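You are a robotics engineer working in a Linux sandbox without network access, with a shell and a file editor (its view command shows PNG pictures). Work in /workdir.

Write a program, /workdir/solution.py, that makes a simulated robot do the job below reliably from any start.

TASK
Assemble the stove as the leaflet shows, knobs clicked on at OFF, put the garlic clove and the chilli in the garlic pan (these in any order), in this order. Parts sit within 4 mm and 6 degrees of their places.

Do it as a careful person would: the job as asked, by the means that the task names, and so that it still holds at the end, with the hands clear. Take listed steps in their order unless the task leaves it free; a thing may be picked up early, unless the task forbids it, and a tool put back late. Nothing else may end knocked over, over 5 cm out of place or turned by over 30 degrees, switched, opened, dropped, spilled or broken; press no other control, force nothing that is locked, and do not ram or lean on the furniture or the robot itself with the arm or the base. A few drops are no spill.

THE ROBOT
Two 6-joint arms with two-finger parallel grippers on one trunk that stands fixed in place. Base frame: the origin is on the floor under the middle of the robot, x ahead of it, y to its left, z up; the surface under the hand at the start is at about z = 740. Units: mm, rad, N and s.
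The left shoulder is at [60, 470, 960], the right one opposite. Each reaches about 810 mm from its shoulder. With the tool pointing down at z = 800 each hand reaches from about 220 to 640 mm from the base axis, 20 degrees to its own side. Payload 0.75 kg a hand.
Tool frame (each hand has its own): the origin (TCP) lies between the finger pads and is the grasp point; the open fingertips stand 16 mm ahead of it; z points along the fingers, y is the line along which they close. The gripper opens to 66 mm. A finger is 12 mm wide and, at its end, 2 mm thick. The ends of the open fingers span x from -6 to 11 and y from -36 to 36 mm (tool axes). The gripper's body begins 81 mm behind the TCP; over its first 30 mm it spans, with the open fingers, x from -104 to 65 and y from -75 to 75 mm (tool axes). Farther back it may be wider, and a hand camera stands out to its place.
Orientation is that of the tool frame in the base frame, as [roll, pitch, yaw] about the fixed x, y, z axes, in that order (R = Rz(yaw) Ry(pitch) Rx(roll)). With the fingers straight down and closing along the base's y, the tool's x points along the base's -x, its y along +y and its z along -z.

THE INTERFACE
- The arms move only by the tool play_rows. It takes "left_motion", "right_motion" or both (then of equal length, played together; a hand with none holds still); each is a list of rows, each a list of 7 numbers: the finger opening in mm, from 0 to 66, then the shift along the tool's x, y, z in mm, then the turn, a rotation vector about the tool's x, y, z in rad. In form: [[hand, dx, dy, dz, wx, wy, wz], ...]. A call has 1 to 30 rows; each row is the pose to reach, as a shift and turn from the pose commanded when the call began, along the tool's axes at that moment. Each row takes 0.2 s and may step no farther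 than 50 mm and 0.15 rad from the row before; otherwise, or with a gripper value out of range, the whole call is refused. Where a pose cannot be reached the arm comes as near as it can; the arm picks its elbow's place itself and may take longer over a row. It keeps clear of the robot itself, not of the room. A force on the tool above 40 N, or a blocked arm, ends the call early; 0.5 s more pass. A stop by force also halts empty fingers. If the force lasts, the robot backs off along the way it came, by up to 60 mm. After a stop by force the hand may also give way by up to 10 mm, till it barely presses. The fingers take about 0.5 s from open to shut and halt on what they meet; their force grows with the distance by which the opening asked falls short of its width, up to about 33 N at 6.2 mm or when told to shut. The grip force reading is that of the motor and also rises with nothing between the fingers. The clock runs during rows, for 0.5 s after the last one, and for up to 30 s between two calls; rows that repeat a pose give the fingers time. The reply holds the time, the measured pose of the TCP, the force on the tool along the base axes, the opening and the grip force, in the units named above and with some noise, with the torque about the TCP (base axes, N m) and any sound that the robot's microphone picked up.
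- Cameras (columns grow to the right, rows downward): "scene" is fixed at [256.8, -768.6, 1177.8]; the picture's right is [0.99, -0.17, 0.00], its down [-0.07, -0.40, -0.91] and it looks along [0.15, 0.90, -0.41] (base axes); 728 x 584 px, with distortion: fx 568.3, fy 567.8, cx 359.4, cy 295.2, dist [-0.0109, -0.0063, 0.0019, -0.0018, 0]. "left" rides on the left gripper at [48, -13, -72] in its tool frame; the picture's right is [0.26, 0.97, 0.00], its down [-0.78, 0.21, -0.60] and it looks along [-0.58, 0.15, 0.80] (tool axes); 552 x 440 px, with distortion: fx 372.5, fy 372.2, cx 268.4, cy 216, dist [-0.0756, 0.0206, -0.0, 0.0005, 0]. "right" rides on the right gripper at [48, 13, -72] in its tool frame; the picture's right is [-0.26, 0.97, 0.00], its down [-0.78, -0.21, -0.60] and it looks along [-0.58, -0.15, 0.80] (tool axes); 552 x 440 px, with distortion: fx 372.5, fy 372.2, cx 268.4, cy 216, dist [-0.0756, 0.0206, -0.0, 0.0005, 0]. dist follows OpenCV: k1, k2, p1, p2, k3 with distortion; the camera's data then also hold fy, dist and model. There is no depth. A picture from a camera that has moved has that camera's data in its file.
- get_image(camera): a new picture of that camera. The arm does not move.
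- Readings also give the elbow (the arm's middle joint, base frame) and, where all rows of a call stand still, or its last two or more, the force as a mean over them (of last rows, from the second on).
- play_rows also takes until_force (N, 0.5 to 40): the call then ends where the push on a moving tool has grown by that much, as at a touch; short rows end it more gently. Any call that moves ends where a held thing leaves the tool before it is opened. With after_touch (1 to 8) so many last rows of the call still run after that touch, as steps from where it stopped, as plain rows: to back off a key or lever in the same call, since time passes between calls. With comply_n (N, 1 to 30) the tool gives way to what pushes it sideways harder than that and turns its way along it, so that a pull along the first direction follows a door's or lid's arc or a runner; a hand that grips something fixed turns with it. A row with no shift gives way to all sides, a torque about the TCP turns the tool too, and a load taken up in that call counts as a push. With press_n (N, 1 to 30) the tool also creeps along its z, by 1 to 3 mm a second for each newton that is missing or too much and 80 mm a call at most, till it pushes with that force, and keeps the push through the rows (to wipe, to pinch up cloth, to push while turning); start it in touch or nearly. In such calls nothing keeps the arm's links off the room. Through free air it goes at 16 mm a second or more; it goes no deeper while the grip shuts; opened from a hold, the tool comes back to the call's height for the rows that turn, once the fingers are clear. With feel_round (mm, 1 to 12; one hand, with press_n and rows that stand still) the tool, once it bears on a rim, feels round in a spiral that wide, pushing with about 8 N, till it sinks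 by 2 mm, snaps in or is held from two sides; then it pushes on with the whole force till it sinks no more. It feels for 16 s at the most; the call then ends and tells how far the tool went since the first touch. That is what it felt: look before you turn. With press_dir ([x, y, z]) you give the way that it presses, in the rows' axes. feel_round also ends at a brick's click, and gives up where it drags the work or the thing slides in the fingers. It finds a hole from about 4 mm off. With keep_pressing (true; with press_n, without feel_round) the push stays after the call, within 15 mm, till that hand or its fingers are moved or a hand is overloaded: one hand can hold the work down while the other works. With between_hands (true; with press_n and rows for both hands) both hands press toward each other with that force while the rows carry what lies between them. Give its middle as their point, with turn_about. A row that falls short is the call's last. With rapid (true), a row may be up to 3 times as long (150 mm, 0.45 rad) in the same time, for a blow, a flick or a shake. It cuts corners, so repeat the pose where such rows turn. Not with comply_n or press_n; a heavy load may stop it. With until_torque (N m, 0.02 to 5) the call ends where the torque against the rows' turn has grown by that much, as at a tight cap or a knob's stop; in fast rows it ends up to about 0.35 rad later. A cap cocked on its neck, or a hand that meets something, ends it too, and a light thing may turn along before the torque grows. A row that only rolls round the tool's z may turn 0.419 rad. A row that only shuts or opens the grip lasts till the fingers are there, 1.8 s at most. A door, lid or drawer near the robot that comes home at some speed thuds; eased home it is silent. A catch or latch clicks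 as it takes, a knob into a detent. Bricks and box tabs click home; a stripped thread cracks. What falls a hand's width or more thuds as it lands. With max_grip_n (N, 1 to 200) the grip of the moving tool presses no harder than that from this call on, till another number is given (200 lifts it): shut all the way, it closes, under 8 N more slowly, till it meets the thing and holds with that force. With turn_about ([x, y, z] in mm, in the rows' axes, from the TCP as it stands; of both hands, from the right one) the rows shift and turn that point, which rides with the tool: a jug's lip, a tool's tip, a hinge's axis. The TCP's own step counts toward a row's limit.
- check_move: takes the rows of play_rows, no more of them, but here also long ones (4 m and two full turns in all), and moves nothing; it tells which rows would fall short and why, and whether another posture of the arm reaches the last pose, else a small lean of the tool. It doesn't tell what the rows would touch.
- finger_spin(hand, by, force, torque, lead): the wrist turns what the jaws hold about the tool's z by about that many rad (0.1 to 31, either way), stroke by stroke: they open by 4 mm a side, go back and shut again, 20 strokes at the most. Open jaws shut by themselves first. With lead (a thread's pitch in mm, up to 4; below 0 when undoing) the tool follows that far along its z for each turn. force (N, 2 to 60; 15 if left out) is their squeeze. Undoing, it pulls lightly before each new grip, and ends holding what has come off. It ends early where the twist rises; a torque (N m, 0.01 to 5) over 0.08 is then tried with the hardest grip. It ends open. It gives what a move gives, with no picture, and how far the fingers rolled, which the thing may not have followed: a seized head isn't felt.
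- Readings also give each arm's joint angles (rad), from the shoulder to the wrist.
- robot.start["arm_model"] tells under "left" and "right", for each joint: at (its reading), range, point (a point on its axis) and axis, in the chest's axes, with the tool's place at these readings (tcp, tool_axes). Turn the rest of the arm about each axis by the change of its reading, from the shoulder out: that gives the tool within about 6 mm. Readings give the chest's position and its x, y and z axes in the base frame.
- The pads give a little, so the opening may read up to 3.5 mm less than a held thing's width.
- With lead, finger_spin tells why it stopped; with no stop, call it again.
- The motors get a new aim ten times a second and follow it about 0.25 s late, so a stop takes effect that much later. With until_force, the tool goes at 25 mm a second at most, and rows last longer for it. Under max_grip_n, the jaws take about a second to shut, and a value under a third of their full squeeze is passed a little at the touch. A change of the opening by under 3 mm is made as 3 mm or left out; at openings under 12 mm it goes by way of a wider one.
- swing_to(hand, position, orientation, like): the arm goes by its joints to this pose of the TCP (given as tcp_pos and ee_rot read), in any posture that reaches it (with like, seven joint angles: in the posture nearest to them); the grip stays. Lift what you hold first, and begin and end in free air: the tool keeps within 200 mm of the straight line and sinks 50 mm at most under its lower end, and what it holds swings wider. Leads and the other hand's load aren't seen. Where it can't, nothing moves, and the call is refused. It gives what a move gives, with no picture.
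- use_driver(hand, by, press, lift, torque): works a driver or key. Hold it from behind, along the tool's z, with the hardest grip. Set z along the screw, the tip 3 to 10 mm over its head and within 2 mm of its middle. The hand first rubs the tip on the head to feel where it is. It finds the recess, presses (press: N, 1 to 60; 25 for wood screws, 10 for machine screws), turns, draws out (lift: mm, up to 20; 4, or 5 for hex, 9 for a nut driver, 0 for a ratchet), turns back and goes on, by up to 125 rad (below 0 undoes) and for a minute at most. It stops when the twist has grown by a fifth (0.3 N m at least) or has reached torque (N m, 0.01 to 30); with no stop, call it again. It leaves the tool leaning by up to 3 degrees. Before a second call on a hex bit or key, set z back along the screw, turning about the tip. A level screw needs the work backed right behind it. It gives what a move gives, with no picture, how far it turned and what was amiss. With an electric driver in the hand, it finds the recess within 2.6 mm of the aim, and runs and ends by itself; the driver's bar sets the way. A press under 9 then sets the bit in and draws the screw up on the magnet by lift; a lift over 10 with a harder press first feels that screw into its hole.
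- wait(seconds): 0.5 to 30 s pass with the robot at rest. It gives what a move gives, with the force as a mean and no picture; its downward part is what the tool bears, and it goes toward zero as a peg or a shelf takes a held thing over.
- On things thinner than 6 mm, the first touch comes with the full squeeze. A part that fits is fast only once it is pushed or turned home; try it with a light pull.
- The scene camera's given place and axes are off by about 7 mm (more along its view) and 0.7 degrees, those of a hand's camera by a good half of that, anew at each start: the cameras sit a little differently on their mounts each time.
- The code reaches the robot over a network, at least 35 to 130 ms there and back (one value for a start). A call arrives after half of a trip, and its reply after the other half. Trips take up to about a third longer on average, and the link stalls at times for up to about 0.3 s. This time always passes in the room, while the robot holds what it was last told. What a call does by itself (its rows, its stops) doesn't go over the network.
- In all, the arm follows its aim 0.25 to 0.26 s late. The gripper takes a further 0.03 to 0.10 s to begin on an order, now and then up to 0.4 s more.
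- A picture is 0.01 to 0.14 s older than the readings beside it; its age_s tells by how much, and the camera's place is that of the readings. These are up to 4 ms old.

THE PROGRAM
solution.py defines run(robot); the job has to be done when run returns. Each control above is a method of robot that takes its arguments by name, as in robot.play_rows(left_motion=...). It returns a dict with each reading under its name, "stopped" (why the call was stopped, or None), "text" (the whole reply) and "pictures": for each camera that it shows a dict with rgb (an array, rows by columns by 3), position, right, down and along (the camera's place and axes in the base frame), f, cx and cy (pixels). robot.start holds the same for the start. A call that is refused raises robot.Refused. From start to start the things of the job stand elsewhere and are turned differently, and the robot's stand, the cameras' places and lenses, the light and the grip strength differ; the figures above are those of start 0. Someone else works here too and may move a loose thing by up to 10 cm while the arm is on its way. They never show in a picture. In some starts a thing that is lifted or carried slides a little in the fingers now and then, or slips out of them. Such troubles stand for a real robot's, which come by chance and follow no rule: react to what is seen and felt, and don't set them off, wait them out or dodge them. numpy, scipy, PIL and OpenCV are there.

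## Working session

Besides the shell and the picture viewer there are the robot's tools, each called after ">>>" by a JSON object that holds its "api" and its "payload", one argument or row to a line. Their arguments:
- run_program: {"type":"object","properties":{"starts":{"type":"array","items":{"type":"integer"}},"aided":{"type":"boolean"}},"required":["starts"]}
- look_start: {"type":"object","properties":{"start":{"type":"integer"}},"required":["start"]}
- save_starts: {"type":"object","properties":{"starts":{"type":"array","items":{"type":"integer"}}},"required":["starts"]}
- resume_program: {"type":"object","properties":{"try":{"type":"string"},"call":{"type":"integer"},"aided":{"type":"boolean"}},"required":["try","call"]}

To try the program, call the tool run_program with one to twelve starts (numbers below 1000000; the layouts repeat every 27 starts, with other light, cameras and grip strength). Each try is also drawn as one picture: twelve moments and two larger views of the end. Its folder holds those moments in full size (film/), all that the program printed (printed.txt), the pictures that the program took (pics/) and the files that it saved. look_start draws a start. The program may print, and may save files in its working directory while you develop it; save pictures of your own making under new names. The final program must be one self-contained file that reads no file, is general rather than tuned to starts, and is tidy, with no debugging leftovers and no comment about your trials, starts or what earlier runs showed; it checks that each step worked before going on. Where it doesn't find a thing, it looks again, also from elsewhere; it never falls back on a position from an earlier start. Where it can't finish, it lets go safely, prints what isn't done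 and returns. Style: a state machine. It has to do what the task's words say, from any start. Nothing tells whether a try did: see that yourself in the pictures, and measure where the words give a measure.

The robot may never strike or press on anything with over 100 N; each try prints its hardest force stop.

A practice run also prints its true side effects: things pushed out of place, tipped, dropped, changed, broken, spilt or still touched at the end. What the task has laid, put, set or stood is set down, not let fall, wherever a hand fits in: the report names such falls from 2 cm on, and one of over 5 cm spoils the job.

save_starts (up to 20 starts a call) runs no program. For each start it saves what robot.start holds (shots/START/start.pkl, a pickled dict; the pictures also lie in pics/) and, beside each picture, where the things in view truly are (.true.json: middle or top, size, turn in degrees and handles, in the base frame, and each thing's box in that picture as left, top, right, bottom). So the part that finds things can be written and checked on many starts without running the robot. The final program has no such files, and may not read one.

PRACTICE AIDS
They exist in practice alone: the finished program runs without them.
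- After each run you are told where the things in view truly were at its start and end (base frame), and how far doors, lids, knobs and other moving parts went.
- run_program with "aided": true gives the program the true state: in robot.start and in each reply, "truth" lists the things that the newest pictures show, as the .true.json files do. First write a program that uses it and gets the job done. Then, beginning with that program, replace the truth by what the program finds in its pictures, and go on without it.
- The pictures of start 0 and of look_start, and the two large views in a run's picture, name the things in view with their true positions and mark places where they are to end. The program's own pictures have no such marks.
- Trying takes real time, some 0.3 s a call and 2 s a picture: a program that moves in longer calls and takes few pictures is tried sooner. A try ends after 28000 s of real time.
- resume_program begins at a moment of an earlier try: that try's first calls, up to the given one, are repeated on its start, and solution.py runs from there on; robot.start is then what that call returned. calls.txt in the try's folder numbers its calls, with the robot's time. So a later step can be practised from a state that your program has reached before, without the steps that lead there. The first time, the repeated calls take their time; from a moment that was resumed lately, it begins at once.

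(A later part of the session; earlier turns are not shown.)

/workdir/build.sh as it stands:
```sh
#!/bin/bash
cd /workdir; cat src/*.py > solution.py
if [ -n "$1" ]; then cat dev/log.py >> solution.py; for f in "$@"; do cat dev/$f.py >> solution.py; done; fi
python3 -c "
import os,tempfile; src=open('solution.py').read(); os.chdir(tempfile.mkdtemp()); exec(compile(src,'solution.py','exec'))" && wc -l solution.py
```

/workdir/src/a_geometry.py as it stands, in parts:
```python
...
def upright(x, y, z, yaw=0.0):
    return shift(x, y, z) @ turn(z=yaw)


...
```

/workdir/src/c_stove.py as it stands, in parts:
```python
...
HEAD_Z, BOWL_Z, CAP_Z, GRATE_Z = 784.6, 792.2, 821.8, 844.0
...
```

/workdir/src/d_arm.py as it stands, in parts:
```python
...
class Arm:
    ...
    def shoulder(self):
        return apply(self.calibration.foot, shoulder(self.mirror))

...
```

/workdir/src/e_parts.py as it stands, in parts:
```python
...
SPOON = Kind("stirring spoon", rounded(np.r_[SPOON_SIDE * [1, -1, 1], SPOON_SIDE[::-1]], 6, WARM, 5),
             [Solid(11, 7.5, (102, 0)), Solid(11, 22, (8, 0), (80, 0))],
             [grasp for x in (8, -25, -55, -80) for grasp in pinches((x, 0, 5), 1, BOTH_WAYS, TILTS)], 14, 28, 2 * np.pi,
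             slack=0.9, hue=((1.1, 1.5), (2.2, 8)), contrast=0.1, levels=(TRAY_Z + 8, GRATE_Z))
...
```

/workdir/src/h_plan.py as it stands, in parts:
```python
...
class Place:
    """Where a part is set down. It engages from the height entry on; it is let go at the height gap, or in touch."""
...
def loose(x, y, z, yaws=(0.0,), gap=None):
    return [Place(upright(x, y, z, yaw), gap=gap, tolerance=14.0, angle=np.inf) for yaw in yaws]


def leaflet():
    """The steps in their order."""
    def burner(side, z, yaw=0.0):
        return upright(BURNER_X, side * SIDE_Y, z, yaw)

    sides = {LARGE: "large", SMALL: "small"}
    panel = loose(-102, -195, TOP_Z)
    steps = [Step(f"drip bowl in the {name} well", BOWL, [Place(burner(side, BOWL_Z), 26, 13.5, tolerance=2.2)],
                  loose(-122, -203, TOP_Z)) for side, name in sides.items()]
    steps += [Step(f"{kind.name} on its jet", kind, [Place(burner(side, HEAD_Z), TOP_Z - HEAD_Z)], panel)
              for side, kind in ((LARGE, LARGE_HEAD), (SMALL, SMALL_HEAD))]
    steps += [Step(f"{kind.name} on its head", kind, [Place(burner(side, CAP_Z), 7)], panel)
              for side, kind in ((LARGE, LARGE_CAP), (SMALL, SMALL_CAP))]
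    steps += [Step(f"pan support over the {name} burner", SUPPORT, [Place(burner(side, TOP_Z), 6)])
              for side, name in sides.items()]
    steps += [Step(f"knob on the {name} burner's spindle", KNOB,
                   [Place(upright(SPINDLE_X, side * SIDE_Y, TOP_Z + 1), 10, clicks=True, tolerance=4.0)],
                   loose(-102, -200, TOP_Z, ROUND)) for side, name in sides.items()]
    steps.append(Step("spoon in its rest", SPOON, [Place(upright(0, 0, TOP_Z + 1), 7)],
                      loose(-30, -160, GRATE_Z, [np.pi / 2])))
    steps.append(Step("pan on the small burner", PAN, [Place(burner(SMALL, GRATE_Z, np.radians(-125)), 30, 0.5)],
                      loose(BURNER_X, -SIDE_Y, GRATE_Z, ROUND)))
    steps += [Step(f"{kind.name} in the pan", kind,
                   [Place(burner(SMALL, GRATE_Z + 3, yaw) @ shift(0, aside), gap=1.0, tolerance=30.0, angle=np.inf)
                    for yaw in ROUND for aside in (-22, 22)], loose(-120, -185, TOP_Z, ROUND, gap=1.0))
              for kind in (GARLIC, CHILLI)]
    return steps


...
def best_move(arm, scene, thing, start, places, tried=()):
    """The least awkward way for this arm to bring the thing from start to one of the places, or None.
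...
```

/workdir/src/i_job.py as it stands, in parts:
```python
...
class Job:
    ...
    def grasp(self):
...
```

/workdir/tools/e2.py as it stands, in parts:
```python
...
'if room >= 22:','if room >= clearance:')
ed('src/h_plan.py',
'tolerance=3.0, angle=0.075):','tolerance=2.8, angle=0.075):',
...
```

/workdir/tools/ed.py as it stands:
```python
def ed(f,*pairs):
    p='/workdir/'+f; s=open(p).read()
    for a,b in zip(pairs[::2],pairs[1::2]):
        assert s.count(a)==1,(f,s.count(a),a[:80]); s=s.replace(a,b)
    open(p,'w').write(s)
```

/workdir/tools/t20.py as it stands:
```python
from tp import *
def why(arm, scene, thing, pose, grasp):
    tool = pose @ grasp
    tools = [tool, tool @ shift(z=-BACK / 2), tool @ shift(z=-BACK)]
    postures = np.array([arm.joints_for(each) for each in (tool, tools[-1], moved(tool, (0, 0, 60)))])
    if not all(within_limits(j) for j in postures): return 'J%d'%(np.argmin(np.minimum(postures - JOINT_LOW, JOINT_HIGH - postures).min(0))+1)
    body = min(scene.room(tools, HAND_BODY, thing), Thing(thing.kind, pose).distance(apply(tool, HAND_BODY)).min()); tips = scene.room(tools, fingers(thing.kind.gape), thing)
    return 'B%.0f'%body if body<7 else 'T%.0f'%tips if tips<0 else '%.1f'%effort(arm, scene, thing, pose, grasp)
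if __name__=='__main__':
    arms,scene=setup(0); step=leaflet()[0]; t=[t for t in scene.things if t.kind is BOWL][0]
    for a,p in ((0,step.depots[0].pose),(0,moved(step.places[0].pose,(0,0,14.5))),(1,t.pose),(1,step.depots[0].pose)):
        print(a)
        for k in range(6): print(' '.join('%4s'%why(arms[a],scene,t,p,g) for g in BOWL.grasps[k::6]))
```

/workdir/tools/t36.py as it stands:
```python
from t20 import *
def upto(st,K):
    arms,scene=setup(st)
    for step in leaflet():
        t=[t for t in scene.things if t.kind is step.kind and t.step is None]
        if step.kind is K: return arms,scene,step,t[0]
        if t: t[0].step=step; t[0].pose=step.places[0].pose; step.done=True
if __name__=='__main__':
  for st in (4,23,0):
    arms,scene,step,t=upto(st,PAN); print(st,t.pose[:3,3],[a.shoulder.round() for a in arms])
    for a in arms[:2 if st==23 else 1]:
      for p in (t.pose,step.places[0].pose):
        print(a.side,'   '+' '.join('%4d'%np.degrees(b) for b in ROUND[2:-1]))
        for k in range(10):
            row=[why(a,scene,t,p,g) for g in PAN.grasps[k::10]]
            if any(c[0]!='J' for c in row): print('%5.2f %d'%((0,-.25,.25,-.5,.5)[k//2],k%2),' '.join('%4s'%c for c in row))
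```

```bash
cd /workdir/tools; cat > t42.py <<'E'
from t36 import *
for st in range(27):
    arms,scene,step,t=upto(st,SPOON); out=[]
    for d in (upright(-30,-160,844,np.pi/2),upright(-22,-168,844,1.1),upright(-25,-175,844,1.0),upright(-30,-175,844,np.pi/2)):
        m=best_move(arms[1],scene,t,t.pose,[Place(d)]); m2=best_move(arms[0],scene,t,d,step.places)
        out.append('%.1f/%.1f x%d'%(m.cost if m else 99,m2.cost if m2 else 99,m.grasp[0,3] if m else 0))
    m=[best_move(a,scene,t,t.pose,step.places) for a in arms]
    print(st,arms[1].shoulder.round(),out,[round(x.cost,1) if x else None for x in m])
E
python t42.py
```

```text
0 [-382. -750.  960.] ['2.1/0.7 x-81', '1.7/0.7 x-79', '1.5/0.7 x-79', '2.0/0.7 x-56'] [None, None]
1 [-305. -675.  960.] ['0.8/0.8 x-23', '0.7/0.8 x-23', '0.7/0.8 x-23', '0.8/0.8 x-23'] [None, None]
2 [-307. -710.  960.] ['1.0/0.8 x-53', '1.0/0.7 x-53', '0.9/0.7 x-53', '1.0/0.8 x-53'] [None, None]
3 [-286. -740.  960.] ['1.2/0.8 x-78', '1.1/0.7 x-53', '1.0/0.7 x-53', '1.0/0.8 x-53'] [None, None]
4 [-390. -756.  960.] ['2.3/0.7 x-81', '1.9/0.7 x-56', '1.7/0.7 x-79', '2.0/0.8 x-81'] [None, None]
5 [-429. -738.  960.] ['2.7/0.7 x-83', '2.0/0.7 x-81', '1.9/0.7 x-56', '2.3/0.8 x-81'] [None, None]
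6 [-338. -715.  960.] ['1.2/0.8 x-78', '1.1/0.7 x-78', '1.0/0.7 x-53', '1.1/0.8 x-53'] [None, None]
7 [-283. -792.  960.] ['1.9/0.7 x-56', '1.6/0.7 x-79', '1.6/0.7 x-79', '1.6/0.7 x-79'] [None, None]
8 [-381. -738.  960.] ['2.0/0.8 x-81', '1.5/0.7 x-79', '1.5/0.7 x-79', '1.7/0.8 x-79'] [None, None]
9 [-435. -723.  960.] ['2.6/0.8 x-58', '1.9/0.7 x-56', '1.6/0.7 x-79', '2.1/0.8 x-81'] [None, None]
10 [-334. -801.  960.] ['2.5/0.7 x-58', '2.0/0.7 x-81', '2.0/0.7 x-81', '2.1/0.7 x-81'] [None, None]
11 [-356. -751.  960.] ['1.9/0.7 x-56', '1.5/0.7 x-79', '1.5/0.7 x-79', '1.6/0.7 x-79'] [None, None]
12 [-287. -702.  960.] ['1.0/0.8 x-53', '0.8/0.7 x-23', '0.7/0.7 x-23', '0.8/0.8 x-23'] [None, None]
13 [-408. -645.  960.] ['1.1/0.8 x-53', '1.0/0.8 x-53', '0.9/0.9 x-53', '1.0/0.9 x-53'] [None, None]
14 [-336. -755.  960.] ['1.7/0.7 x-79', '1.5/0.7 x-79', '1.4/0.7 x-54', '1.6/0.8 x-79'] [None, None]
15 [-387. -753.  960.] ['2.1/0.7 x-81', '1.8/0.7 x-56', '1.6/0.7 x-79', '2.1/0.8 x-81'] [None, None]
16 [-361. -695.  960.] ['1.2/0.8 x-78', '1.0/0.7 x-53', '1.0/0.7 x-53', '1.1/0.8 x-53'] [None, None]
17 [-395. -765.  960.] ['2.7/0.7 x-83', '2.0/0.7 x-81', '2.0/0.7 x-81', '2.2/0.7 x-81'] [None, None]
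18 [-375. -574.  960.] ['0.6/0.8 x9', '0.6/1.2 x9', '0.6/1.2 x9', '0.6/1.2 x9'] [None, None]
19 [-385. -746.  960.] ['2.1/0.7 x-81', '1.6/0.7 x-79', '1.5/0.7 x-79', '2.0/0.7 x-56'] [None, None]
20 [-333. -650.  960.] ['0.7/0.8 x-23', '0.7/0.8 x-23', '0.7/0.8 x-23', '0.7/0.8 x9'] [None, None]
21 [-323. -682.  960.] ['1.0/0.8 x-53', '0.8/0.8 x-23', '0.7/0.8 x-23', '0.8/0.8 x-23'] [None, None]
22 [-391. -749.  960.] ['2.1/0.8 x-81', '1.8/0.7 x-79', '1.6/0.7 x-79', '2.0/0.8 x-81'] [None, None]
23 [-433. -787.  960.] ['99.0/0.7 x0', '2.5/0.7 x-83', '2.4/0.7 x-83', '3.0/0.7 x-85'] [None, None]
24 [-288. -776.  960.] ['1.6/0.8 x-79', '1.6/0.7 x-79', '1.4/0.7 x-54', '1.6/0.8 x-54'] [None, None]
25 [-345. -682.  960.] ['1.0/0.8 x-53', '0.9/0.8 x-53', '0.9/0.8 x-23', '1.0/0.8 x-53'] [None, None]
26 [-384. -762.  960.] ['2.4/0.7 x-81', '2.0/0.7 x-81', '1.8/0.7 x-79', '2.1/0.7 x-81'] [None, None]
```

```bash
cd /workdir/tools; sed -i 's/for st in range(27)/for st in (23,17,5,10,18)/; s/upright(-22,-168,844,1.1)/upright(-30,-178,844,1.3)/' t42.py; python t42.py; python - <<'E'
from ed import ed
ed('src/h_plan.py', "loose(-30, -160, GRATE_Z, [np.pi / 2])", "loose(-30, -178, GRATE_Z, [1.3])")
E
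cd ..; ./build.sh trace
```

```text
23 [-433. -787.  960.] ['99.0/0.7 x0', '2.5/0.7 x-83', '2.4/0.7 x-83', '3.0/0.7 x-85'] [None, None]
17 [-395. -765.  960.] ['2.7/0.7 x-83', '2.0/0.7 x-81', '2.0/0.7 x-81', '2.2/0.7 x-81'] [None, None]
5 [-429. -738.  960.] ['2.7/0.7 x-83', '2.0/0.7 x-81', '1.9/0.7 x-56', '2.3/0.8 x-81'] [None, None]
10 [-334. -801.  960.] ['2.5/0.7 x-58', '2.0/0.7 x-81', '2.0/0.7 x-81', '2.1/0.7 x-81'] [None, None]
18 [-375. -574.  960.] ['0.6/0.8 x9', '0.6/1.2 x9', '0.6/1.2 x9', '0.6/1.2 x9'] [None, None]
1701 solution.py
```

>>> {"api": "run_program", "payload": {
  "starts": [0,4,18,23],
  "aided": true
}}

```text
start 0: the program ran to its end; ended at 774 s after 373 calls; force stops 0; side effects: none; picture: runs/017_start0/film.png
truly, at the start (base frame, mm): table stove body middle [429.0, 287.0, 780.0], turned -89.0 degrees; drip bowl middle [627.0, -80.0, 757.0], turned -91.0 degrees; large burner head middle [330.0, -31.0, 766.0], turned -91.0 degrees; large burner cap middle [430.0, -194.0, 749.0], turned -91.0 degrees; pan support middle [605.0, 669.0, 761.0], turned -93.0 degrees; drip bowl middle [455.0, -78.0, 757.0], turned -91.0 degrees; small burner head middle [665.0, -200.0, 766.0], turned -91.0 degrees; small burner cap middle [329.0, -111.0, 749.0], turned -91.0 degrees; pan support middle [397.0, 679.0, 761.0], turned -93.0 degrees; stirring spoon middle [575.0, -262.0, 757.0], turned -91.0 degrees; garlic pan middle [717.0, 193.0, 770.0], turned -91.0 degrees; stove knob middle [328.0, -186.0, 756.0], turned -66.0 degrees; stove knob middle [327.0, -251.0, 756.0], turned -131.0 degrees; garlic clove middle [501.0, -198.0, 753.0], turned -21.0 degrees; pan top [717.0, 257.0, 744.0], turned -91.0 degrees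; chilli middle [586.0, -198.0, 752.0], turned 4.0 degrees
truly, at the end (base frame, mm): table stove body middle [429.0, 287.0, 780.0], turned -89.0 degrees; drip bowl middle [462.0, 417.0, 805.0], turned 13.0 degrees; large burner head middle [330.0, -31.0, 766.0], turned -91.0 degrees; large burner cap middle [430.0, -194.0, 749.0], turned -91.0 degrees; drip bowl middle [445.0, -127.0, 764.0], turned -89.0 degrees; small burner head middle [665.0, -200.0, 766.0], turned -91.0 degrees; small burner cap middle [329.0, -111.0, 749.0], turned -91.0 degrees; pan support middle [397.0, 679.0, 761.0], turned -93.0 degrees; stirring spoon middle [575.0, -262.0, 757.0], turned -91.0 degrees; garlic pan middle [717.0, 193.0, 770.0], turned -91.0 degrees; stove knob middle [328.0, -186.0, 756.0], turned -66.0 degrees; stove knob middle [327.0, -251.0, 756.0], turned -131.0 degrees; garlic clove middle [501.0, -198.0, 753.0], turned -21.0 degrees; pan top [717.0, 257.0, 744.0], turned -91.0 degrees; chilli middle [586.0, -198.0, 752.0], turned 4.0 degrees; dishcloth middle [414.0, -503.0, 753.0], its own corners [[555.0, -470.0, 741.0], [494.0, -615.0, 741.0], [298.0, -498.0, 741.0], [350.0, -342.0, 741.0]], 41% lying open
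Not done: drip bowl in the small well; large burner head on its jet; small burner head on its jet; large burner cap on its head; small burner cap on its head; pan support over the large burner; pan support over the small burner; knob on the large burner's spindle; knob on the small burner's spindle; spoon in its rest; pan on the small burner; garlic clove in the pan; chilli in the pan

start 4: the program ran to its end; ended at 521 s after 234 calls; force stops 0; side effects: none; picture: runs/017_start4/film.png
truly, at the start (base frame, mm): table stove body middle [463.0, 279.0, 780.0], turned -91.0 degrees; drip bowl middle [630.0, -75.0, 757.0], turned -90.0 degrees; large burner head middle [333.0, -30.0, 766.0], turned -90.0 degrees; large burner cap middle [435.0, -192.0, 749.0], turned -90.0 degrees; pan support middle [601.0, 665.0, 761.0], turned -94.0 degrees; drip bowl middle [458.0, -75.0, 757.0], turned -90.0 degrees; small burner head middle [670.0, -195.0, 766.0], turned -90.0 degrees; small burner cap middle [333.0, -110.0, 749.0], turned -90.0 degrees; pan support middle [394.0, 679.0, 761.0], turned -94.0 degrees; stirring spoon middle [581.0, -258.0, 757.0], turned -90.0 degrees; garlic pan middle [710.0, 226.0, 770.0], turned -90.0 degrees; stove knob middle [333.0, -185.0, 756.0], turned -65.0 degrees; stove knob middle [333.0, -250.0, 756.0], turned -130.0 degrees; garlic clove middle [506.0, -195.0, 753.0], turned -20.0 degrees; pan top [710.0, 290.0, 744.0], turned -90.0 degrees; chilli middle [591.0, -193.0, 752.0], turned 5.0 degrees
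truly, at the end (base frame, mm): table stove body middle [463.0, 279.0, 780.0], turned -91.0 degrees; drip bowl middle [496.0, 148.0, 805.0], turned -28.0 degrees; large burner head middle [500.0, 408.0, 807.0], turned -45.0 degrees; large burner cap middle [435.0, -192.0, 749.0], turned -90.0 degrees; pan support middle [601.0, 665.0, 761.0], turned -94.0 degrees; drip bowl middle [499.0, 409.0, 805.0], turned 13.0 degrees; small burner head middle [682.0, -120.0, 766.0], turned -85.0 degrees; small burner cap middle [333.0, -110.0, 749.0], turned -90.0 degrees; pan support middle [394.0, 679.0, 761.0], turned -94.0 degrees; stirring spoon middle [581.0, -258.0, 757.0], turned -90.0 degrees; garlic pan middle [710.0, 226.0, 770.0], turned -90.0 degrees; stove knob middle [333.0, -185.0, 756.0], turned -65.0 degrees; stove knob middle [333.0, -250.0, 756.0], turned -130.0 degrees; garlic clove middle [506.0, -195.0, 753.0], turned -20.0 degrees; pan top [710.0, 290.0, 744.0], turned -90.0 degrees; chilli middle [591.0, -193.0, 752.0], turned 5.0 degrees
Not done: small burner head on its jet; large burner cap on its head; small burner cap on its head; pan support over the large burner; pan support over the small burner; knob on the large burner's spindle; knob on the small burner's spindle; spoon in its rest; pan on the small burner; garlic clove in the pan; chilli in the pan

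start 18: the program ran to its end; ended at 1030 s after 520 calls; force stops 0; side effects: none; picture: runs/017_start18/film.png
truly, at the start (base frame, mm): table stove body middle [373.0, 140.0, 780.0], turned -84.0 degrees; drip bowl middle [580.0, -225.0, 757.0], turned -90.0 degrees; large burner head middle [283.0, -180.0, 766.0], turned -90.0 degrees; large burner cap middle [385.0, -342.0, 749.0], turned -90.0 degrees; pan support middle [561.0, 532.0, 761.0], turned -93.0 degrees; drip bowl middle [408.0, -225.0, 757.0], turned -90.0 degrees; small burner head middle [620.0, -345.0, 766.0], turned -90.0 degrees; small burner cap middle [283.0, -260.0, 749.0], turned -90.0 degrees; pan support middle [353.0, 543.0, 761.0], turned -93.0 degrees; stirring spoon middle [531.0, -408.0, 757.0], turned -90.0 degrees; garlic pan middle [663.0, 57.0, 770.0], turned -92.0 degrees; stove knob middle [283.0, -335.0, 756.0], turned -65.0 degrees; stove knob middle [283.0, -400.0, 756.0], turned -130.0 degrees; garlic clove middle [456.0, -345.0, 753.0], turned -20.0 degrees; pan top [665.0, 121.0, 744.0], turned -92.0 degrees; chilli middle [541.0, -344.0, 752.0], turned 5.0 degrees
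truly, at the end (base frame, mm): table stove body middle [373.0, 140.0, 780.0], turned -84.0 degrees; drip bowl middle [419.0, 16.0, 805.0], turned -45.0 degrees; large burner head middle [394.0, 273.0, 807.0], turned -15.0 degrees; large burner cap middle [425.0, 663.0, 755.0], turned -114.0 degrees; pan support middle [561.0, 532.0, 761.0], turned -93.0 degrees; drip bowl middle [392.0, 274.0, 805.0], turned 8.0 degrees; small burner head middle [422.0, 14.0, 807.0], turned 96.0 degrees; small burner cap middle [283.0, -260.0, 749.0], turned -90.0 degrees; pan support middle [353.0, 543.0, 761.0], turned -93.0 degrees; stirring spoon middle [530.0, -408.0, 757.0], turned -90.0 degrees; garlic pan middle [663.0, 57.0, 770.0], turned -92.0 degrees; stove knob middle [283.0, -335.0, 756.0], turned -65.0 degrees; stove knob middle [283.0, -400.0, 756.0], turned -130.0 degrees; garlic clove middle [456.0, -345.0, 753.0], turned -20.0 degrees; pan top [665.0, 121.0, 744.0], turned -92.0 degrees; chilli middle [541.0, -344.0, 752.0], turned 5.0 degrees
Not done: large burner cap on its head; small burner cap on its head; pan support over the large burner; pan support over the small burner; knob on the large burner's spindle; knob on the small burner's spindle; spoon in its rest; pan on the small burner; garlic clove in the pan; chilli in the pan

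start 23: the program ran to its end; ended at 1332 s after 686 calls; force stops 0; side effects: none; picture: runs/017_start23/film.png
truly, at the start (base frame, mm): table stove body middle [437.0, 345.0, 780.0], turned -86.0 degrees; drip bowl middle [631.0, -35.0, 757.0], turned -92.0 degrees; large burner head middle [335.0, 20.0, 766.0], turned -92.0 degrees; large burner cap middle [432.0, -146.0, 749.0], turned -92.0 degrees; pan support middle [609.0, 730.0, 761.0], turned -90.0 degrees; drip bowl middle [459.0, -29.0, 757.0], turned -92.0 degrees; small burner head middle [667.0, -156.0, 766.0], turned -92.0 degrees; small burner cap middle [333.0, -60.0, 749.0], turned -92.0 degrees; pan support middle [401.0, 730.0, 761.0], turned -90.0 degrees; stirring spoon middle [575.0, -216.0, 757.0], turned -92.0 degrees; garlic pan middle [707.0, 249.0, 770.0], turned 89.0 degrees; stove knob middle [330.0, -135.0, 756.0], turned -67.0 degrees; stove knob middle [328.0, -200.0, 756.0], turned -132.0 degrees; garlic clove middle [502.0, -151.0, 753.0], turned -22.0 degrees; pan top [706.0, 185.0, 744.0], turned 89.0 degrees; chilli middle [588.0, -152.0, 752.0], turned 3.0 degrees
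truly, at the end (base frame, mm): table stove body middle [437.0, 345.0, 780.0], turned -86.0 degrees; drip bowl middle [483.0, 218.0, 805.0], turned 1.0 degrees; large burner cap middle [462.0, 477.0, 827.0], turned -61.0 degrees; pan support middle [483.0, 218.0, 827.0], turned -86.0 degrees; drip bowl middle [460.0, 477.0, 805.0], turned 13.0 degrees; small burner cap middle [483.0, 218.0, 827.0], turned -32.0 degrees; pan support middle [462.0, 476.0, 827.0], turned -175.0 degrees; stirring spoon middle [438.0, 344.0, 816.0], turned -85.0 degrees; garlic pan middle [707.0, 249.0, 770.0], turned 89.0 degrees; stove knob middle [343.0, 207.0, 823.0], turned -86.0 degrees; garlic clove middle [502.0, -151.0, 753.0], turned -22.0 degrees; pan top [706.0, 185.0, 744.0], turned 89.0 degrees; chilli middle [588.0, -152.0, 752.0], turned 3.0 degrees; dishcloth middle [414.0, -453.0, 753.0], its own corners [[555.0, -420.0, 741.0], [494.0, -565.0, 741.0], [298.0, -448.0, 741.0], [350.0, -292.0, 741.0]], 41% lying open; grate tray middle [505.0, 730.0, 746.0], turned -90.0 degrees; burner parts tray middle [504.0, -96.0, 746.0], turned -92.0 degrees
Not done: spoon in its rest; pan on the small burner; garlic clove in the pan; chilli in the pan
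```

```bash
cd /workdir; grep -v "SURVEY\|CAL" runs/017_start0/out.txt | cut -c1-200
```

```text
#90 t=247 PLAN drip bowl in the large well try 1 right cost 3.1 tilt 44 from (20.7 -363.6 743.5|-0.2 -0.0 -0) to (-122.0 -203.0 810.0|0.0 0.0 30)
   #92 track d[0. 0. 0.] 0.88 (21.2 -364.9 745.0|-0.4 -0.4 -0) was (-0.5 1.3 -1.5|-0.2 -0.0 0) T(20 -365 757|0 -92)
   #97 grasp CARRY w 9.9 33.2 (-0.3 0.3 -0.2|-0.0 0.3 0)
  #99 play_rows STOP ['stopped in row 10 (right hand): the held thing left the tool; the commanded pose is now the measured one']
  #99 blocked [  99.  -146.5   44. ] [-0.5  0.   1. ]
#99 travel EXC Stopped()
#100 RECOVER SEEK (12.2 -350.8 868.9|1.2 7.4 2)
#102 SEEK PLAN None
#110 t=288 PLAN drip bowl in the large well try 2 right cost 3.6 tilt 47 from (192.3 -368.9 744.3|-0.1 0.2 0) to (-122.0 -203.0 810.0|0.0 0.0 45)
   #112 track d[0. 0. 0.] 0.93 (191.8 -370.5 745.2|-0.3 -0.4 -0) was (0.4 1.7 -0.9|-0.1 0.2 0) T(192 -370 757|0 -92)
   #116 grasp CARRY w 10.8 32.8 (-0.0 0.7 -0.5|-0.0 -0.2 0)
   #119 load d[0.  0.8 0.1] 0.76  slid (1.1 -12.6 -15.2|6.0 13.2 -5) at (-113.2 -210.4 823.2|-5.3 13.5 41) T(-116 -209 837|15 -52) w 8.2
     #123 bring 7: (0.5 -0.1 7.0|-0.1 0.2 0) [-2.4, -3.1, 5.2]
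     #125 bring 4: (-0.2 0.7 4.1|-0.2 -0.0 0) [2.8, 2.8, 3.4]
     #126 bring 0: (-0.9 1.0 2.3|0.1 -0.3 -0) [1.1, 0.1, 7.5]
#128 t=319 PLAN drip bowl in the large well try 3 left cost 2.3 tilt 44 from (-122.9 -202.0 810.0|0.0 0.0 45) to (35.0 130.0 792.2|0.0 0.0 105)
   #131 track d[-0.5 -0.2  0.2] 0.91 (-122.2 -203.8 810.9|0.2 0.3 45) was (-0.7 1.8 -0.9|0.0 0.0 0) T(-123 -205 823|0 -47)
   #136 grasp CARRY w 9.2 32.9 (-1.3 -0.6 -1.1|-0.2 -0.0 -0)
   #139 load d[-0.1 -1.1 -0. ] 0.91  slid (4.1 -4.2 -13.3|-9.3 4.0 1) at (39.1 135.6 829.9|-2.0 -10.2 106) T(39 132 843|11 13) w 8.2
     #141 bring 33: (-0.1 -0.1 32.2|0.1 0.1 -0) [2.0, 1.4, -2.6]
   #142 load d[-0.2 -1.1 -0. ] 0.77  slid (4.5 -4.3 -13.2|-9.5 4.0 1) at (34.3 134.6 813.3|-0.0 -10.3 105) T(35 131 825|10 12) w 8.2
     #147 bring 30: (-1.0 -0.8 29.5|0.2 0.1 0) [-1.9, -0.5, -3.2]
     #148 bring 16: (1.0 -1.1 21.9|-0.3 0.3 0) [-2.4, 0.1, 3.2]
     #149 bring 14: (0.3 -0.9 17.8|-0.2 0.4 -0) [-2.3, -0.2, 3.7]
   #153 track d[0. 0. 0.] 0.91 (34.8 127.7 792.6|0.2 0.5 105) was (0.5 1.4 -0.4|0.0 0.0 -0) T(35 127 805|0 12)
   #155 track d[-0.1  0.2  0.1] 0.90 (34.9 127.7 793.0|-0.5 0.4 105) was (-0.1 0.0 -0.4|0.2 0.5 0) T(35 127 805|0 12)
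   CHECK FAILED CENTRE 1.04
#156 CENTRE CHECK (35.0 130.0 792.2|0.0 0.0 0)
   #164 track d[-0.1  0.1  0. ] 0.89 (35.3 130.5 792.8|0.1 0.0 -0) was (-0.3 -0.5 -0.6|0.0 0.0 0) T(35 129 805|0 12)
   CHECK done 0.25
#318 t=669 PLAN drip bowl in the small well try 8 right cost 2.6 tilt 44 from (225.4 -734.8 743.7|0.2 0.2 -0) to (35.0 -130.0 792.2|0.0 0.0 30)
   #321 track d[0. 0. 0.] NONE 0.57 (225.4 -734.8 743.7|0.2 0.2 -0) T(9 -414 764|7 -90)
#322 SEEK PLAN None
#372 PLAN -> State.FINISH drip bowl in the small well
cpu 107
```

```bash
cd /workdir; grep -v "SURVEY\|CAL\|bring" runs/017_start4/out.txt | cut -c1-200
```

```text
#84 t=234 PLAN drip bowl in the large well try 1 right cost 3.1 tilt 44 from (1.0 -352.1 744.5|-0.2 -0.1 -0) to (-122.0 -203.0 810.0|0.0 0.0 30)
   #87 track d[0. 0. 0.] 0.94 (0.7 -352.6 745.6|-0.3 -0.2 -0) was (0.3 0.4 -1.1|-0.2 -0.1 0) T(1 -354 757|0 -89)
   #91 grasp CARRY w 10.1 32.5 (-0.0 0.5 -0.5|-0.2 0.2 0)
   #94 load d[-0.  -0.  -0.1] 0.96  slid (-0.2 -6.5 -14.2|4.2 11.1 -1) at (-122.8 -206.9 822.1|-1.5 11.5 28) T(-121 -204 834|12 -62) w 8.3
#102 t=268 PLAN drip bowl in the large well try 2 left cost 2.4 tilt 44 from (-121.1 -202.1 810.0|0.0 0.0 30) to (35.0 130.0 792.2|0.0 0.0 105)
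   #105 track d[-0.7 -0.3  0.1] 0.91 (-120.9 -201.4 811.0|0.6 0.2 30) was (-0.2 -0.7 -1.0|0.0 0.0 -0) T(-119 -202 823|0 -61)
   #112 grasp CARRY w 9.9 32.8 (0.6 0.3 0.6|-0.1 0.2 -0)
   #115 load d[0. 0. 0.] 0.84  slid (13.2 1.8 -18.9|-17.9 1.5 -1) at (28.9 141.2 820.2|3.3 -18.0 104) T(30 137 832|19 13) w 6.9
   #121 load d[0. 0. 0.] 0.79  slid (11.0 5.1 -14.0|-14.0 0.2 -3) at (31.1 141.9 809.8|5.4 -13.1 103) T(32 138 822|15 13) w 7.4
  #122 blocked [0.8 6.7 2.2] [ 0.2 10.3  2.2]
#123 TRY_AGAIN CARRY (31.1 141.9 809.8|5.4 -13.1 103)
#123 RECOVER CARRY (31.1 141.9 809.8|5.4 -13.1 103)
   #125 load d[0. 0. 0.] 0.84  slid (13.7 8.2 -16.7|-17.1 -1.4 -5) at (28.6 129.3 821.4|6.8 -15.9 102) T(30 125 833|18 11) w 6.9
   #130 load d[0. 0. 0.] 0.83  slid (12.3 9.7 -12.0|-13.7 -1.9 -6) at (31.5 135.2 811.6|5.5 -12.1 104) T(33 132 823|14 13) w 7.1
   #141 track d[-0.3 -0.2 -0.2] 0.90 (34.4 131.0 792.9|0.5 -0.1 105) was (0.5 -0.9 -0.7|0.0 0.0 0) T(34 131 805|0 14)
   CHECK done 0.52
#141 t=329 PLAN drip bowl in the small well try 1 right cost 3.0 tilt 44 from (172.6 -350.2 744.0|0.1 -0.1 0) to (35.0 -130.0 792.2|0.0 0.0 60)
   #144 track d[0. 0. 0.] 0.96 (171.0 -351.8 744.9|-0.2 -0.0 -0) was (1.6 1.6 -0.9|0.1 -0.1 0) T(173 -351 757|0 -89)
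   #148 grasp CARRY w 10.8 32.8 (-0.1 2.0 -0.4|0.2 0.0 0)
   #152 load d[0.2 1.  0.6] 0.61 UNSEEN slid (-4.0 0.9 -11.0|8.5 2.3 0) at (36.1 -134.5 828.4|2.1 8.8 60) T(34 -134 837|12 -28) w 8.3
   #154 load d[0.2 1.  0.6] 0.66 UNSEEN slid (-4.0 0.9 -11.0|8.5 2.3 0) at (34.7 -134.9 813.5|2.2 8.7 60) T(33 -134 822|12 -28) w 8.3
   #164 track d[0. 0. 0.] 0.97 (36.7 -127.8 792.9|-0.0 0.0 60) was (0.4 -1.0 -0.7|0.0 0.0 -0) T(37 -127 805|0 -28)
   #166 track d[-0.  -0.2 -0. ] 0.93 (36.3 -127.7 792.6|0.3 0.0 60) was (0.4 -0.1 0.2|-0.0 0.0 -0) T(37 -127 805|0 -28)
   CHECK FAILED CENTRE 1.22
#167 CENTRE CHECK (35.0 -130.0 792.2|0.0 0.0 0)
   #179 track d[0. 0. 0.] 0.96 (34.7 -130.9 793.0|-0.1 0.0 0) was (0.3 0.9 -0.8|0.0 0.0 -0) T(35 -130 805|0 -27)
   CHECK done 0.41
#179 t=407 PLAN large burner head on its jet try 1 left cost 0.7 tilt 0 from (-126.3 -310.4 744.6|-0.1 -0.2 -0) to (35.0 130.0 784.6|0.0 0.0 45)
   #181 track d[0. 0. 0.] 0.93 (-126.5 -310.2 744.0|-0.2 0.2 -0) was (0.3 -0.1 0.6|-0.1 -0.2 0) T(-125 -311 766|0 -89)
   #189 grasp CARRY w 55.2 33.2 (-0.2 0.3 -0.0|-0.2 -0.3 -0)
   #193 load d[0. 0. 0.] 0.81  slid (-0.4 0.5 -0.1|0.0 -0.1 -0) at (34.8 129.7 833.2|-0.2 0.5 45) T(34 130 854|0 -44) w 55.2
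   #195 load d[0. 0. 0.] 0.78  slid (-0.6 0.7 0.2|0.1 -0.1 -0) at (35.4 128.8 817.1|0.2 0.0 45) T(35 129 838|0 -44) w 55.2
   #209 track d[0. 0. 0.] 0.97 (36.1 129.8 785.5|-0.2 -0.1 45) was (-0.6 0.1 -0.9|0.0 0.0 -0) T(35 130 807|0 -44)
   CHECK done 0.41
#209 t=451 PLAN small burner head on its jet try 1 right cost 2.3 tilt 26 from (213.7 -469.9 744.1|-0.2 -0.0 -0) to (-102.0 -195.0 810.0|0.0 0.0 30)
   #212 track d[0. 0. 0.] NONE 0.16 (213.7 -469.9 744.1|-0.2 -0.0 -0) T(226 -395 766|0 -84)
#213 SEEK PLAN (224.6 -395.3 744.0|0.1 0.1 -0)
#215 PLAN -> State.SEEK small burner head on its jet
#216 SEEK PLAN (224.6 -395.3 743.8|-0.1 0.2 0)
#217 PLAN -> State.SEEK small burner head on its jet
#218 SEEK PLAN (224.7 -395.2 743.8|-0.0 -0.2 -0)
#219 PLAN -> State.SEEK small burner head on its jet
#220 SEEK PLAN (224.5 -395.1 744.0|-0.2 0.0 0)
#221 PLAN -> State.SEEK small burner head on its jet
#222 SEEK PLAN (224.1 -395.5 743.9|0.0 -0.1 0)
#223 PLAN -> State.SEEK small burner head on its jet
#224 SEEK PLAN (224.7 -395.3 743.6|-0.1 0.2 0)
#225 PLAN -> State.SEEK small burner head on its jet
#226 SEEK PLAN (224.4 -395.3 744.0|-0.1 -0.1 -0)
#227 PLAN -> State.SEEK small burner head on its jet
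#228 SEEK PLAN (224.2 -395.2 743.9|-0.1 0.1 0)
#229 PLAN -> State.SEEK small burner head on its jet
#230 SEEK PLAN (224.3 -394.8 743.5|0.0 -0.1 0)
#231 PLAN -> State.SEEK small burner head on its jet
#232 SEEK PLAN (224.6 -395.4 743.6|-0.1 0.2 0)
#233 PLAN -> State.FINISH small burner head on its jet
cpu 107
```

```bash
cd /workdir; grep -v "SURVEY\|CAL\|bring" runs/017_start18/out.txt | cut -c1-180 | awk '/large burner head on its jet/{f=1} f' | head -90; echo; grep -n "PLAN\|CHECK\|STOP" runs/017_start18/out.txt | cut -c1-150 | head -20
```

```text
#206 t=450 PLAN large burner head on its jet try 1 right cost 1.4 tilt 0 from (-122.4 -308.6 744.3|-0.1 -0.2 -0) to (-102.0 -195.0 810.0|0.0 0.0 30)
   #209 track d[-0.1 -0.4 -0.3] 0.98 (-122.3 -308.7 744.4|-0.4 0.0 -0) was (-0.1 0.0 -0.1|-0.1 -0.2 0) T(-123 -309 766|0 -96)
   #214 grasp CARRY w 55.0 32.4 (1.3 0.7 0.7|-0.1 0.0 0)
   #217 load d[ 0.1 -0.2 -0. ] 0.79  slid (0.6 0.8 1.2|0.1 0.1 0) at (-104.3 -199.6 828.5|0.4 0.7 30) T(-104 -199 849|1 -66) w 55.0
#225 t=482 PLAN large burner head on its jet try 2 left cost 0.8 tilt 0 from (-101.7 -193.7 810.0|0.0 0.0 30) to (35.0 130.0 784.6|0.0 0.0 75)
   #228 track d[0. 0. 0.] 0.85 (-101.0 -195.0 809.9|-0.1 0.0 30) was (-0.7 1.3 0.1|0.0 0.0 -0) T(-102 -194 832|0 -66)
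   #236 grasp CARRY w 54.5 33.4 (-0.2 -0.6 -3.9|0.1 0.3 -0)
   #239 load d[0. 0. 0.] 0.77  slid (-0.2 -0.3 1.1|0.1 0.5 -0) at (35.4 130.8 834.4|0.3 -0.5 75) T(35 131 856|1 -21) w 54.2
   #242 load d[0. 0. 0.] 0.82  slid (-0.1 -0.4 1.0|0.1 0.6 -0) at (35.7 130.0 817.9|-0.2 -0.1 75) T(35 130 839|0 -21) w 54.2
   #257 track d[0. 0. 0.] 0.93 (36.2 129.4 785.1|-0.6 -0.1 75) was (0.3 0.5 -0.5|0.0 0.0 -0) T(35 130 807|0 -21)
   CHECK done 0.47
#257 t=532 PLAN small burner head on its jet try 1 right cost 1.1 tilt 9 from (196.7 -509.0 745.0|-0.3 0.1 0) to (35.0 -130.0 784.6|0.0 0.0 30)
   #260 track d[0. 0. 0.] 0.86 (194.9 -508.9 745.9|-0.3 0.2 0) was (1.8 -0.1 -0.9|-0.3 0.1 -0) T(195 -508 766|0 -96)
   #268 grasp CARRY w 42.5 33.6 (-0.5 -0.1 0.6|0.2 -0.2 -0)
   #271 load d[0. 0. 0.] 0.78  slid (-0.1 0.6 0.6|-0.0 -0.3 -0) at (32.1 -126.1 834.6|-0.6 -0.3 30) T(32 -127 856|0 -65) w 42.5
   #277 load d[0. 0. 0.] 0.76  slid (0.1 0.6 0.4|-0.1 -0.3 -0) at (36.2 -132.0 816.6|-0.1 0.2 30) T(35 -132 838|1 -66) w 42.5
  #285 play_rows  ['the right tool went since the first touch: [-0.5, 0.0, -1.2]']
     #285 push 10: (1.4 2.8 -0.1|-2.3 -2.0 -3) [7.3, 3.8, 7.3]
   #291 track d[0. 0. 0.] 0.83 (35.1 -130.8 785.4|0.1 -0.3 27) was (1.3 3.6 -0.8|0.0 0.0 0) T(35 -130 807|0 -109)
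   CHECK done 0.28
#291 t=604 PLAN large burner cap on its head try 1 right cost 1.2 tilt 0 from (-37.6 -481.5 744.0|0.0 -0.1 0) to (-102.0 -195.0 810.0|0.0 0.0 15)
   #294 track d[0. 0. 0.] 1.00 (-39.3 -481.3 747.3|-0.5 0.4 0) was (1.7 -0.1 -3.3|0.0 -0.1 -0) T(-38 -481 749|0 -96)
   #298 grasp CARRY w 56.9 32.8 (-0.6 -0.1 -0.3|-0.0 0.1 0)
   #301 load d[ 0.4 -0.6 -0.4] 1.00  slid (0.2 0.6 -1.8|0.4 0.0 0) at (-101.8 -196.4 829.9|0.6 0.5 15) T(-102 -196 835|0 -81) w 56.9
#307 t=635 PLAN large burner cap on its head try 2 left cost 0.7 tilt 0 from (-100.9 -194.2 810.0|0.0 0.0 15) to (35.0 130.0 821.8|0.0 0.0 60)
   #310 track d[-0.2 -0.1  0. ] 0.90 (-100.4 -194.7 809.9|0.0 -0.5 15) was (-0.4 0.5 0.1|0.0 0.0 0) T(-101 -195 815|0 -81)
   #318 grasp CARRY w 57.1 32.7 (-0.0 -1.2 1.5|-0.2 -0.4 0)
  #320 play_rows STOP ['heard: thud', 'stopped in row 9 (left hand): the held thing left the tool; the commanded pose is now the measured one']
  #320 blocked [ -45.2 -239.7    2.6] [-1.2  1.2 -0.8]
#320 travel EXC Stopped()
#321 RECOVER SEEK (-10.0 -109.4 855.4|0.1 -0.6 30)
#323 SEEK PLAN None
#519 PLAN -> State.FINISH large burner cap on its head
cpu 120

4:#76 t=211 PLAN drip bowl in the large well try 1 right cost 3.2 tilt 46 from (-2.4 -367.0 744.0|-0.2 0.3 0) to (-122.0 -203.0 810.0|0.0 0.0 45)
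11:#95 t=250 PLAN drip bowl in the large well try 2 left cost 2.5 tilt 44 from (-121.4 -202.0 810.0|0.0 0.0 45) to (35.0 130.0 792.2|0.0 0.0 90)
22:   CHECK FAILED CENTRE 1.25
23:#122 CENTRE CHECK (35.0 130.0 792.2|0.0 0.0 0)
26:   CHECK FAILED CENTRE 1.20
27:#136 CENTRE CHECK (35.0 130.0 792.2|0.0 0.0 0)
29:   CHECK done 0.66
30:#146 t=334 PLAN drip bowl in the small well try 1 right cost 2.9 tilt 44 from (168.9 -384.6 745.0|-0.1 0.3 0) to (35.0 -130.0 792.2|0.0 0.0 90)
33:  #157 play_rows STOP ['stopped in row 8 (right hand): the held thing left the tool; the commanded pose is now the measured one']
37:#160 SEEK PLAN (126.8 -386.4 744.2|0.0 -0.4 0)
38:#163 t=370 PLAN drip bowl in the small well try 2 right cost 2.9 tilt 44 from (126.8 -386.4 744.2|0.0 -0.4 0) to (35.0 -130.0 792.2|0.0 0.0 105)
56:   CHECK done 0.78
57:#206 t=450 PLAN large burner head on its jet try 1 right cost 1.4 tilt 0 from (-122.4 -308.6 744.3|-0.1 -0.2 -0) to (-102.0 -195.0 810.0|0.0 0.0 30
65:#225 t=482 PLAN large burner head on its jet try 2 left cost 0.8 tilt 0 from (-101.7 -193.7 810.0|0.0 0.0 30) to (35.0 130.0 784.6|0.0 0.0 75)
79:   CHECK done 0.47
80:#257 t=532 PLAN small burner head on its jet try 1 right cost 1.1 tilt 9 from (196.7 -509.0 745.0|-0.3 0.1 0) to (35.0 -130.0 784.6|0.0 0.0 30)
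95:   CHECK done 0.28
96:#291 t=604 PLAN large burner cap on its head try 1 right cost 1.2 tilt 0 from (-37.6 -481.5 744.0|0.0 -0.1 0) to (-102.0 -195.0 810.0|0.0 0.0 15)
104:#307 t=635 PLAN large burner cap on its head try 2 left cost 0.7 tilt 0 from (-100.9 -194.2 810.0|0.0 0.0 15) to (35.0 130.0 821.8|0.0 0.0 60)
107:  #320 play_rows STOP ['heard: thud', 'stopped in row 9 (left hand): the held thing left the tool; the commanded pose is now the measured one']
```

```bash
cd /workdir; grep -v "SURVEY\|CAL\|bring\|track d\| load d\|grasp CARRY" runs/017_start23/out.txt | cut -c1-180; grep -v "SURVEY\|CAL" runs/017_start23/out.txt | awk '/spoon in its rest/{f=1} f' | head -50 | cut -c1-180
```

```text
#74 t=201 PLAN drip bowl in the large well try 1 right cost 3.3 tilt 47 from (-6.1 -372.6 744.1|-0.1 -0.1 -0) to (-122.0 -203.0 810.0|0.0 0.0 30)
#96 t=242 PLAN drip bowl in the large well try 2 left cost 2.4 tilt 44 from (-120.5 -203.2 810.0|0.0 0.0 30) to (35.0 130.0 792.2|0.0 0.0 105)
   CHECK FAILED CENTRE 1.02
#126 CENTRE CHECK (35.0 130.0 792.2|0.0 0.0 0)
   CHECK done 0.61
#135 t=304 PLAN drip bowl in the small well try 1 left cost 3.3 tilt 44 from (164.6 -391.8 743.5|0.1 -0.1 0) to (35.0 -130.0 792.2|0.0 0.0 90)
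   CHECK FAILED CENTRE 1.25
#165 CENTRE CHECK (35.0 -130.0 792.2|0.0 0.0 0)
   CHECK done 0.48
#177 t=377 PLAN large burner head on its jet try 1 left cost 0.6 tilt 0 from (-125.8 -315.8 744.2|-0.1 -0.2 -0) to (35.0 130.0 784.6|0.0 0.0 30)
   CHECK done 0.43
#205 t=420 PLAN small burner head on its jet try 1 right cost 2.7 tilt 33 from (190.3 -516.4 743.5|0.0 0.1 -0) to (-102.0 -195.0 810.0|0.0 0.0 45)
#226 t=458 PLAN small burner head on its jet try 2 left cost 0.5 tilt 0 from (-100.2 -194.4 810.0|0.0 0.0 45) to (35.0 -130.0 784.6|0.0 0.0 60)
#229 t=468 PLAN small burner head on its jet try 3 left cost 0.5 tilt 0 from (-100.8 -195.1 810.6|0.1 -0.1 0) to (35.0 -130.0 784.6|0.0 0.0 -15)
   CHECK done 0.30
#253 t=504 PLAN large burner cap on its head try 1 right cost 2.5 tilt 26 from (-42.4 -487.0 744.1|0.0 0.0 -0) to (-102.0 -195.0 810.0|0.0 0.0 -15)
#274 t=542 PLAN large burner cap on its head try 2 left cost 0.4 tilt 0 from (-101.0 -194.0 810.0|0.0 0.0 -15) to (35.0 130.0 821.8|0.0 0.0 30)
   CHECK done 0.54
#300 t=582 PLAN small burner cap on its head try 1 left cost 1.2 tilt 9 from (-134.8 -395.8 744.1|-0.1 -0.0 -0) to (35.0 -130.0 821.8|0.0 0.0 60)
   CHECK done 0.35
#325 t=622 PLAN pan support over the large burner try 1 left cost 0.5 tilt 0 from (-5.6 386.7 742.6|0.0 0.3 86) to (35.0 130.0 810.0|0.0 0.0 0)
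   CHECK done 0.35
#347 t=658 PLAN pan support over the small burner try 1 left cost 0.8 tilt 0 from (202.1 370.4 742.5|0.1 0.2 86) to (35.0 -130.0 810.0|0.0 0.0 90)
   CHECK done 0.51
#373 t=706 PLAN knob on the large burner's spindle try 1 right cost 2.5 tilt 26 from (-149.9 -533.2 744.1|-0.1 0.1 -46) to (-102.0 -200.0 810.0|0.0 0.0 -120)
#397 t=753 PLAN knob on the large burner's spindle try 2 left cost 0.6 tilt 0 from (-101.7 -197.8 810.0|0.0 0.0 -120) to (-104.0 130.0 811.0|0.0 0.0 0)
  #418 play_rows  ['heard: snap']
     #418 push 25: (0.6 0.0 -0.3|-0.3 0.0 -0) [-4.4, 1.4, 25.9]
   CHECK done 0.12
#423 t=797 PLAN knob on the small burner's spindle try 1 right cost 2.6 tilt 26 from (-142.8 -468.3 745.3|-0.1 -0.2 18) to (-102.0 -200.0 810.0|0.0 0.0 -120)
#447 t=844 PLAN knob on the small burner's spindle try 2 left cost 0.6 tilt 0 from (-101.9 -197.0 810.0|0.0 0.0 -120) to (-104.0 -130.0 811.0|0.0 0.0 0)
  #467 play_rows  ['heard: snap']
     #467 push 25: (0.5 -0.6 -0.6|-0.3 0.2 -0) [-7.9, 7.8, 25.9]
   CHECK done 0.09
#472 t=890 PLAN spoon in its rest try 1 right cost 3.0 tilt 26 from (93.7 -568.0 754.1|-0.5 0.1 -6) to (-30.0 -178.0 844.0|0.0 0.0 74)
#494 t=925 PLAN spoon in its rest try 2 left cost 0.7 tilt 0 from (-28.2 -178.3 844.0|0.0 0.0 74) to (0.0 0.0 811.0|0.0 0.0 0)
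   CHECK FAILED PLAN 1.51
#522 PLAN -> State.SEEK spoon in its rest
#523 SEEK PLAN None
#685 PLAN -> State.FINISH spoon in its rest
cpu 202
#472 t=890 PLAN spoon in its rest try 1 right cost 3.0 tilt 26 from (93.7 -568.0 754.1|-0.5 0.1 -6) to (-30.0 -178.0 844.0|0.0 0.0 74)
   #475 track d[0. 0. 0.] 0.89 (92.0 -567.4 753.8|0.0 0.1 -6) was (1.8 -0.6 0.4|-0.5 0.1 0) T(99 -569 757|0 -96)
   #479 grasp CARRY w 12.9 32.6 (-0.0 0.0 0.8|-0.1 0.3 0)
   #483 load d[ 0.  -0.  -0.2] 0.87  slid (0.6 -0.5 0.8|-1.0 0.1 -0) at (-33.0 -177.7 869.0|-0.6 -0.9 74) T(-31 -176 872|0 -15) w 12.9
     #486 bring 7: (1.1 0.5 7.8|-0.0 -0.2 0) [3.4, 3.9, -1.9]
     #490 bring 4: (0.9 -0.4 4.4|0.1 -0.0 -0) [-3.9, -5.5, 0.5]
     #491 bring 0: (1.9 0.1 1.8|-0.2 -0.0 -0) [0.0, 0.8, 0.6]
     #492 bring -3: (1.8 -0.3 1.5|-0.3 -0.0 -0) [1.6, 1.7, 1.0]
#494 t=925 PLAN spoon in its rest try 2 left cost 0.7 tilt 0 from (-28.2 -178.3 844.0|0.0 0.0 74) to (0.0 0.0 811.0|0.0 0.0 0)
   #497 track d[0.1 0.1 0.2] 0.90 (-27.1 -174.4 844.1|-0.0 -0.2 74) was (-1.1 -3.9 -0.1|0.0 0.0 0) T(-26 -177 849|0 -16)
   #501 grasp CARRY w 12.9 33.3 (-1.8 0.0 -0.0|0.2 0.2 -0)
   #504 load d[0. 0. 0.] 0.83  slid (-1.8 0.9 -1.6|-1.1 0.2 -1) at (0.6 2.6 841.6|-1.1 -0.0 -1) T(-2 2 849|0 -90) w 12.9
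     #506 bring 14: (-0.3 1.0 13.1|-0.0 -0.1 0) [-0.3, 0.3, -1.8]
   #507 load d[0. 0. 0.] 0.80  slid (-2.0 1.0 -2.3|-1.6 0.2 -1) at (-0.5 1.4 823.5|-0.4 -0.0 0) T(-2 0 832|1 -89) w 12.9
     #512 bring 11: (-0.8 0.3 10.7|0.2 -0.1 -0) [-2.4, 0.2, -0.2]
     #513 bring 5: (1.2 -0.0 4.4|-0.1 -0.1 -0) [-0.7, -0.5, 1.5]
     #514 bring 0: (2.5 -0.9 0.1|-0.3 0.0 -0) [-0.2, 1.7, 3.6]
     #515 bring -3: (2.7 -0.8 -2.1|-0.3 -0.0 -0) [0.8, -0.1, 3.9]
     #516 bring -6: (2.8 -0.9 -2.5|-0.5 0.0 -0) [-1.1, 1.1, 12.2]
   #520 track d[0. 0. 0.] 0.84 (4.2 -1.2 808.0|0.7 0.1 1) was (-1.4 0.2 3.0|0.0 0.0 -1) T(1 -1 816|0 -89)
   #522 track d[ 0.1 -0.  -0. ] 0.89 (4.2 -0.2 806.0|0.8 0.2 1) was (0.0 -1.0 2.0|0.7 0.1 -0) T(1 -1 816|0 -89)
   CHECK FAILED PLAN 1.51
#522 PLAN -> State.SEEK spoon in its rest
#523 SEEK PLAN None
#685 PLAN -> State.FINISH spoon in its rest
cpu 202
```

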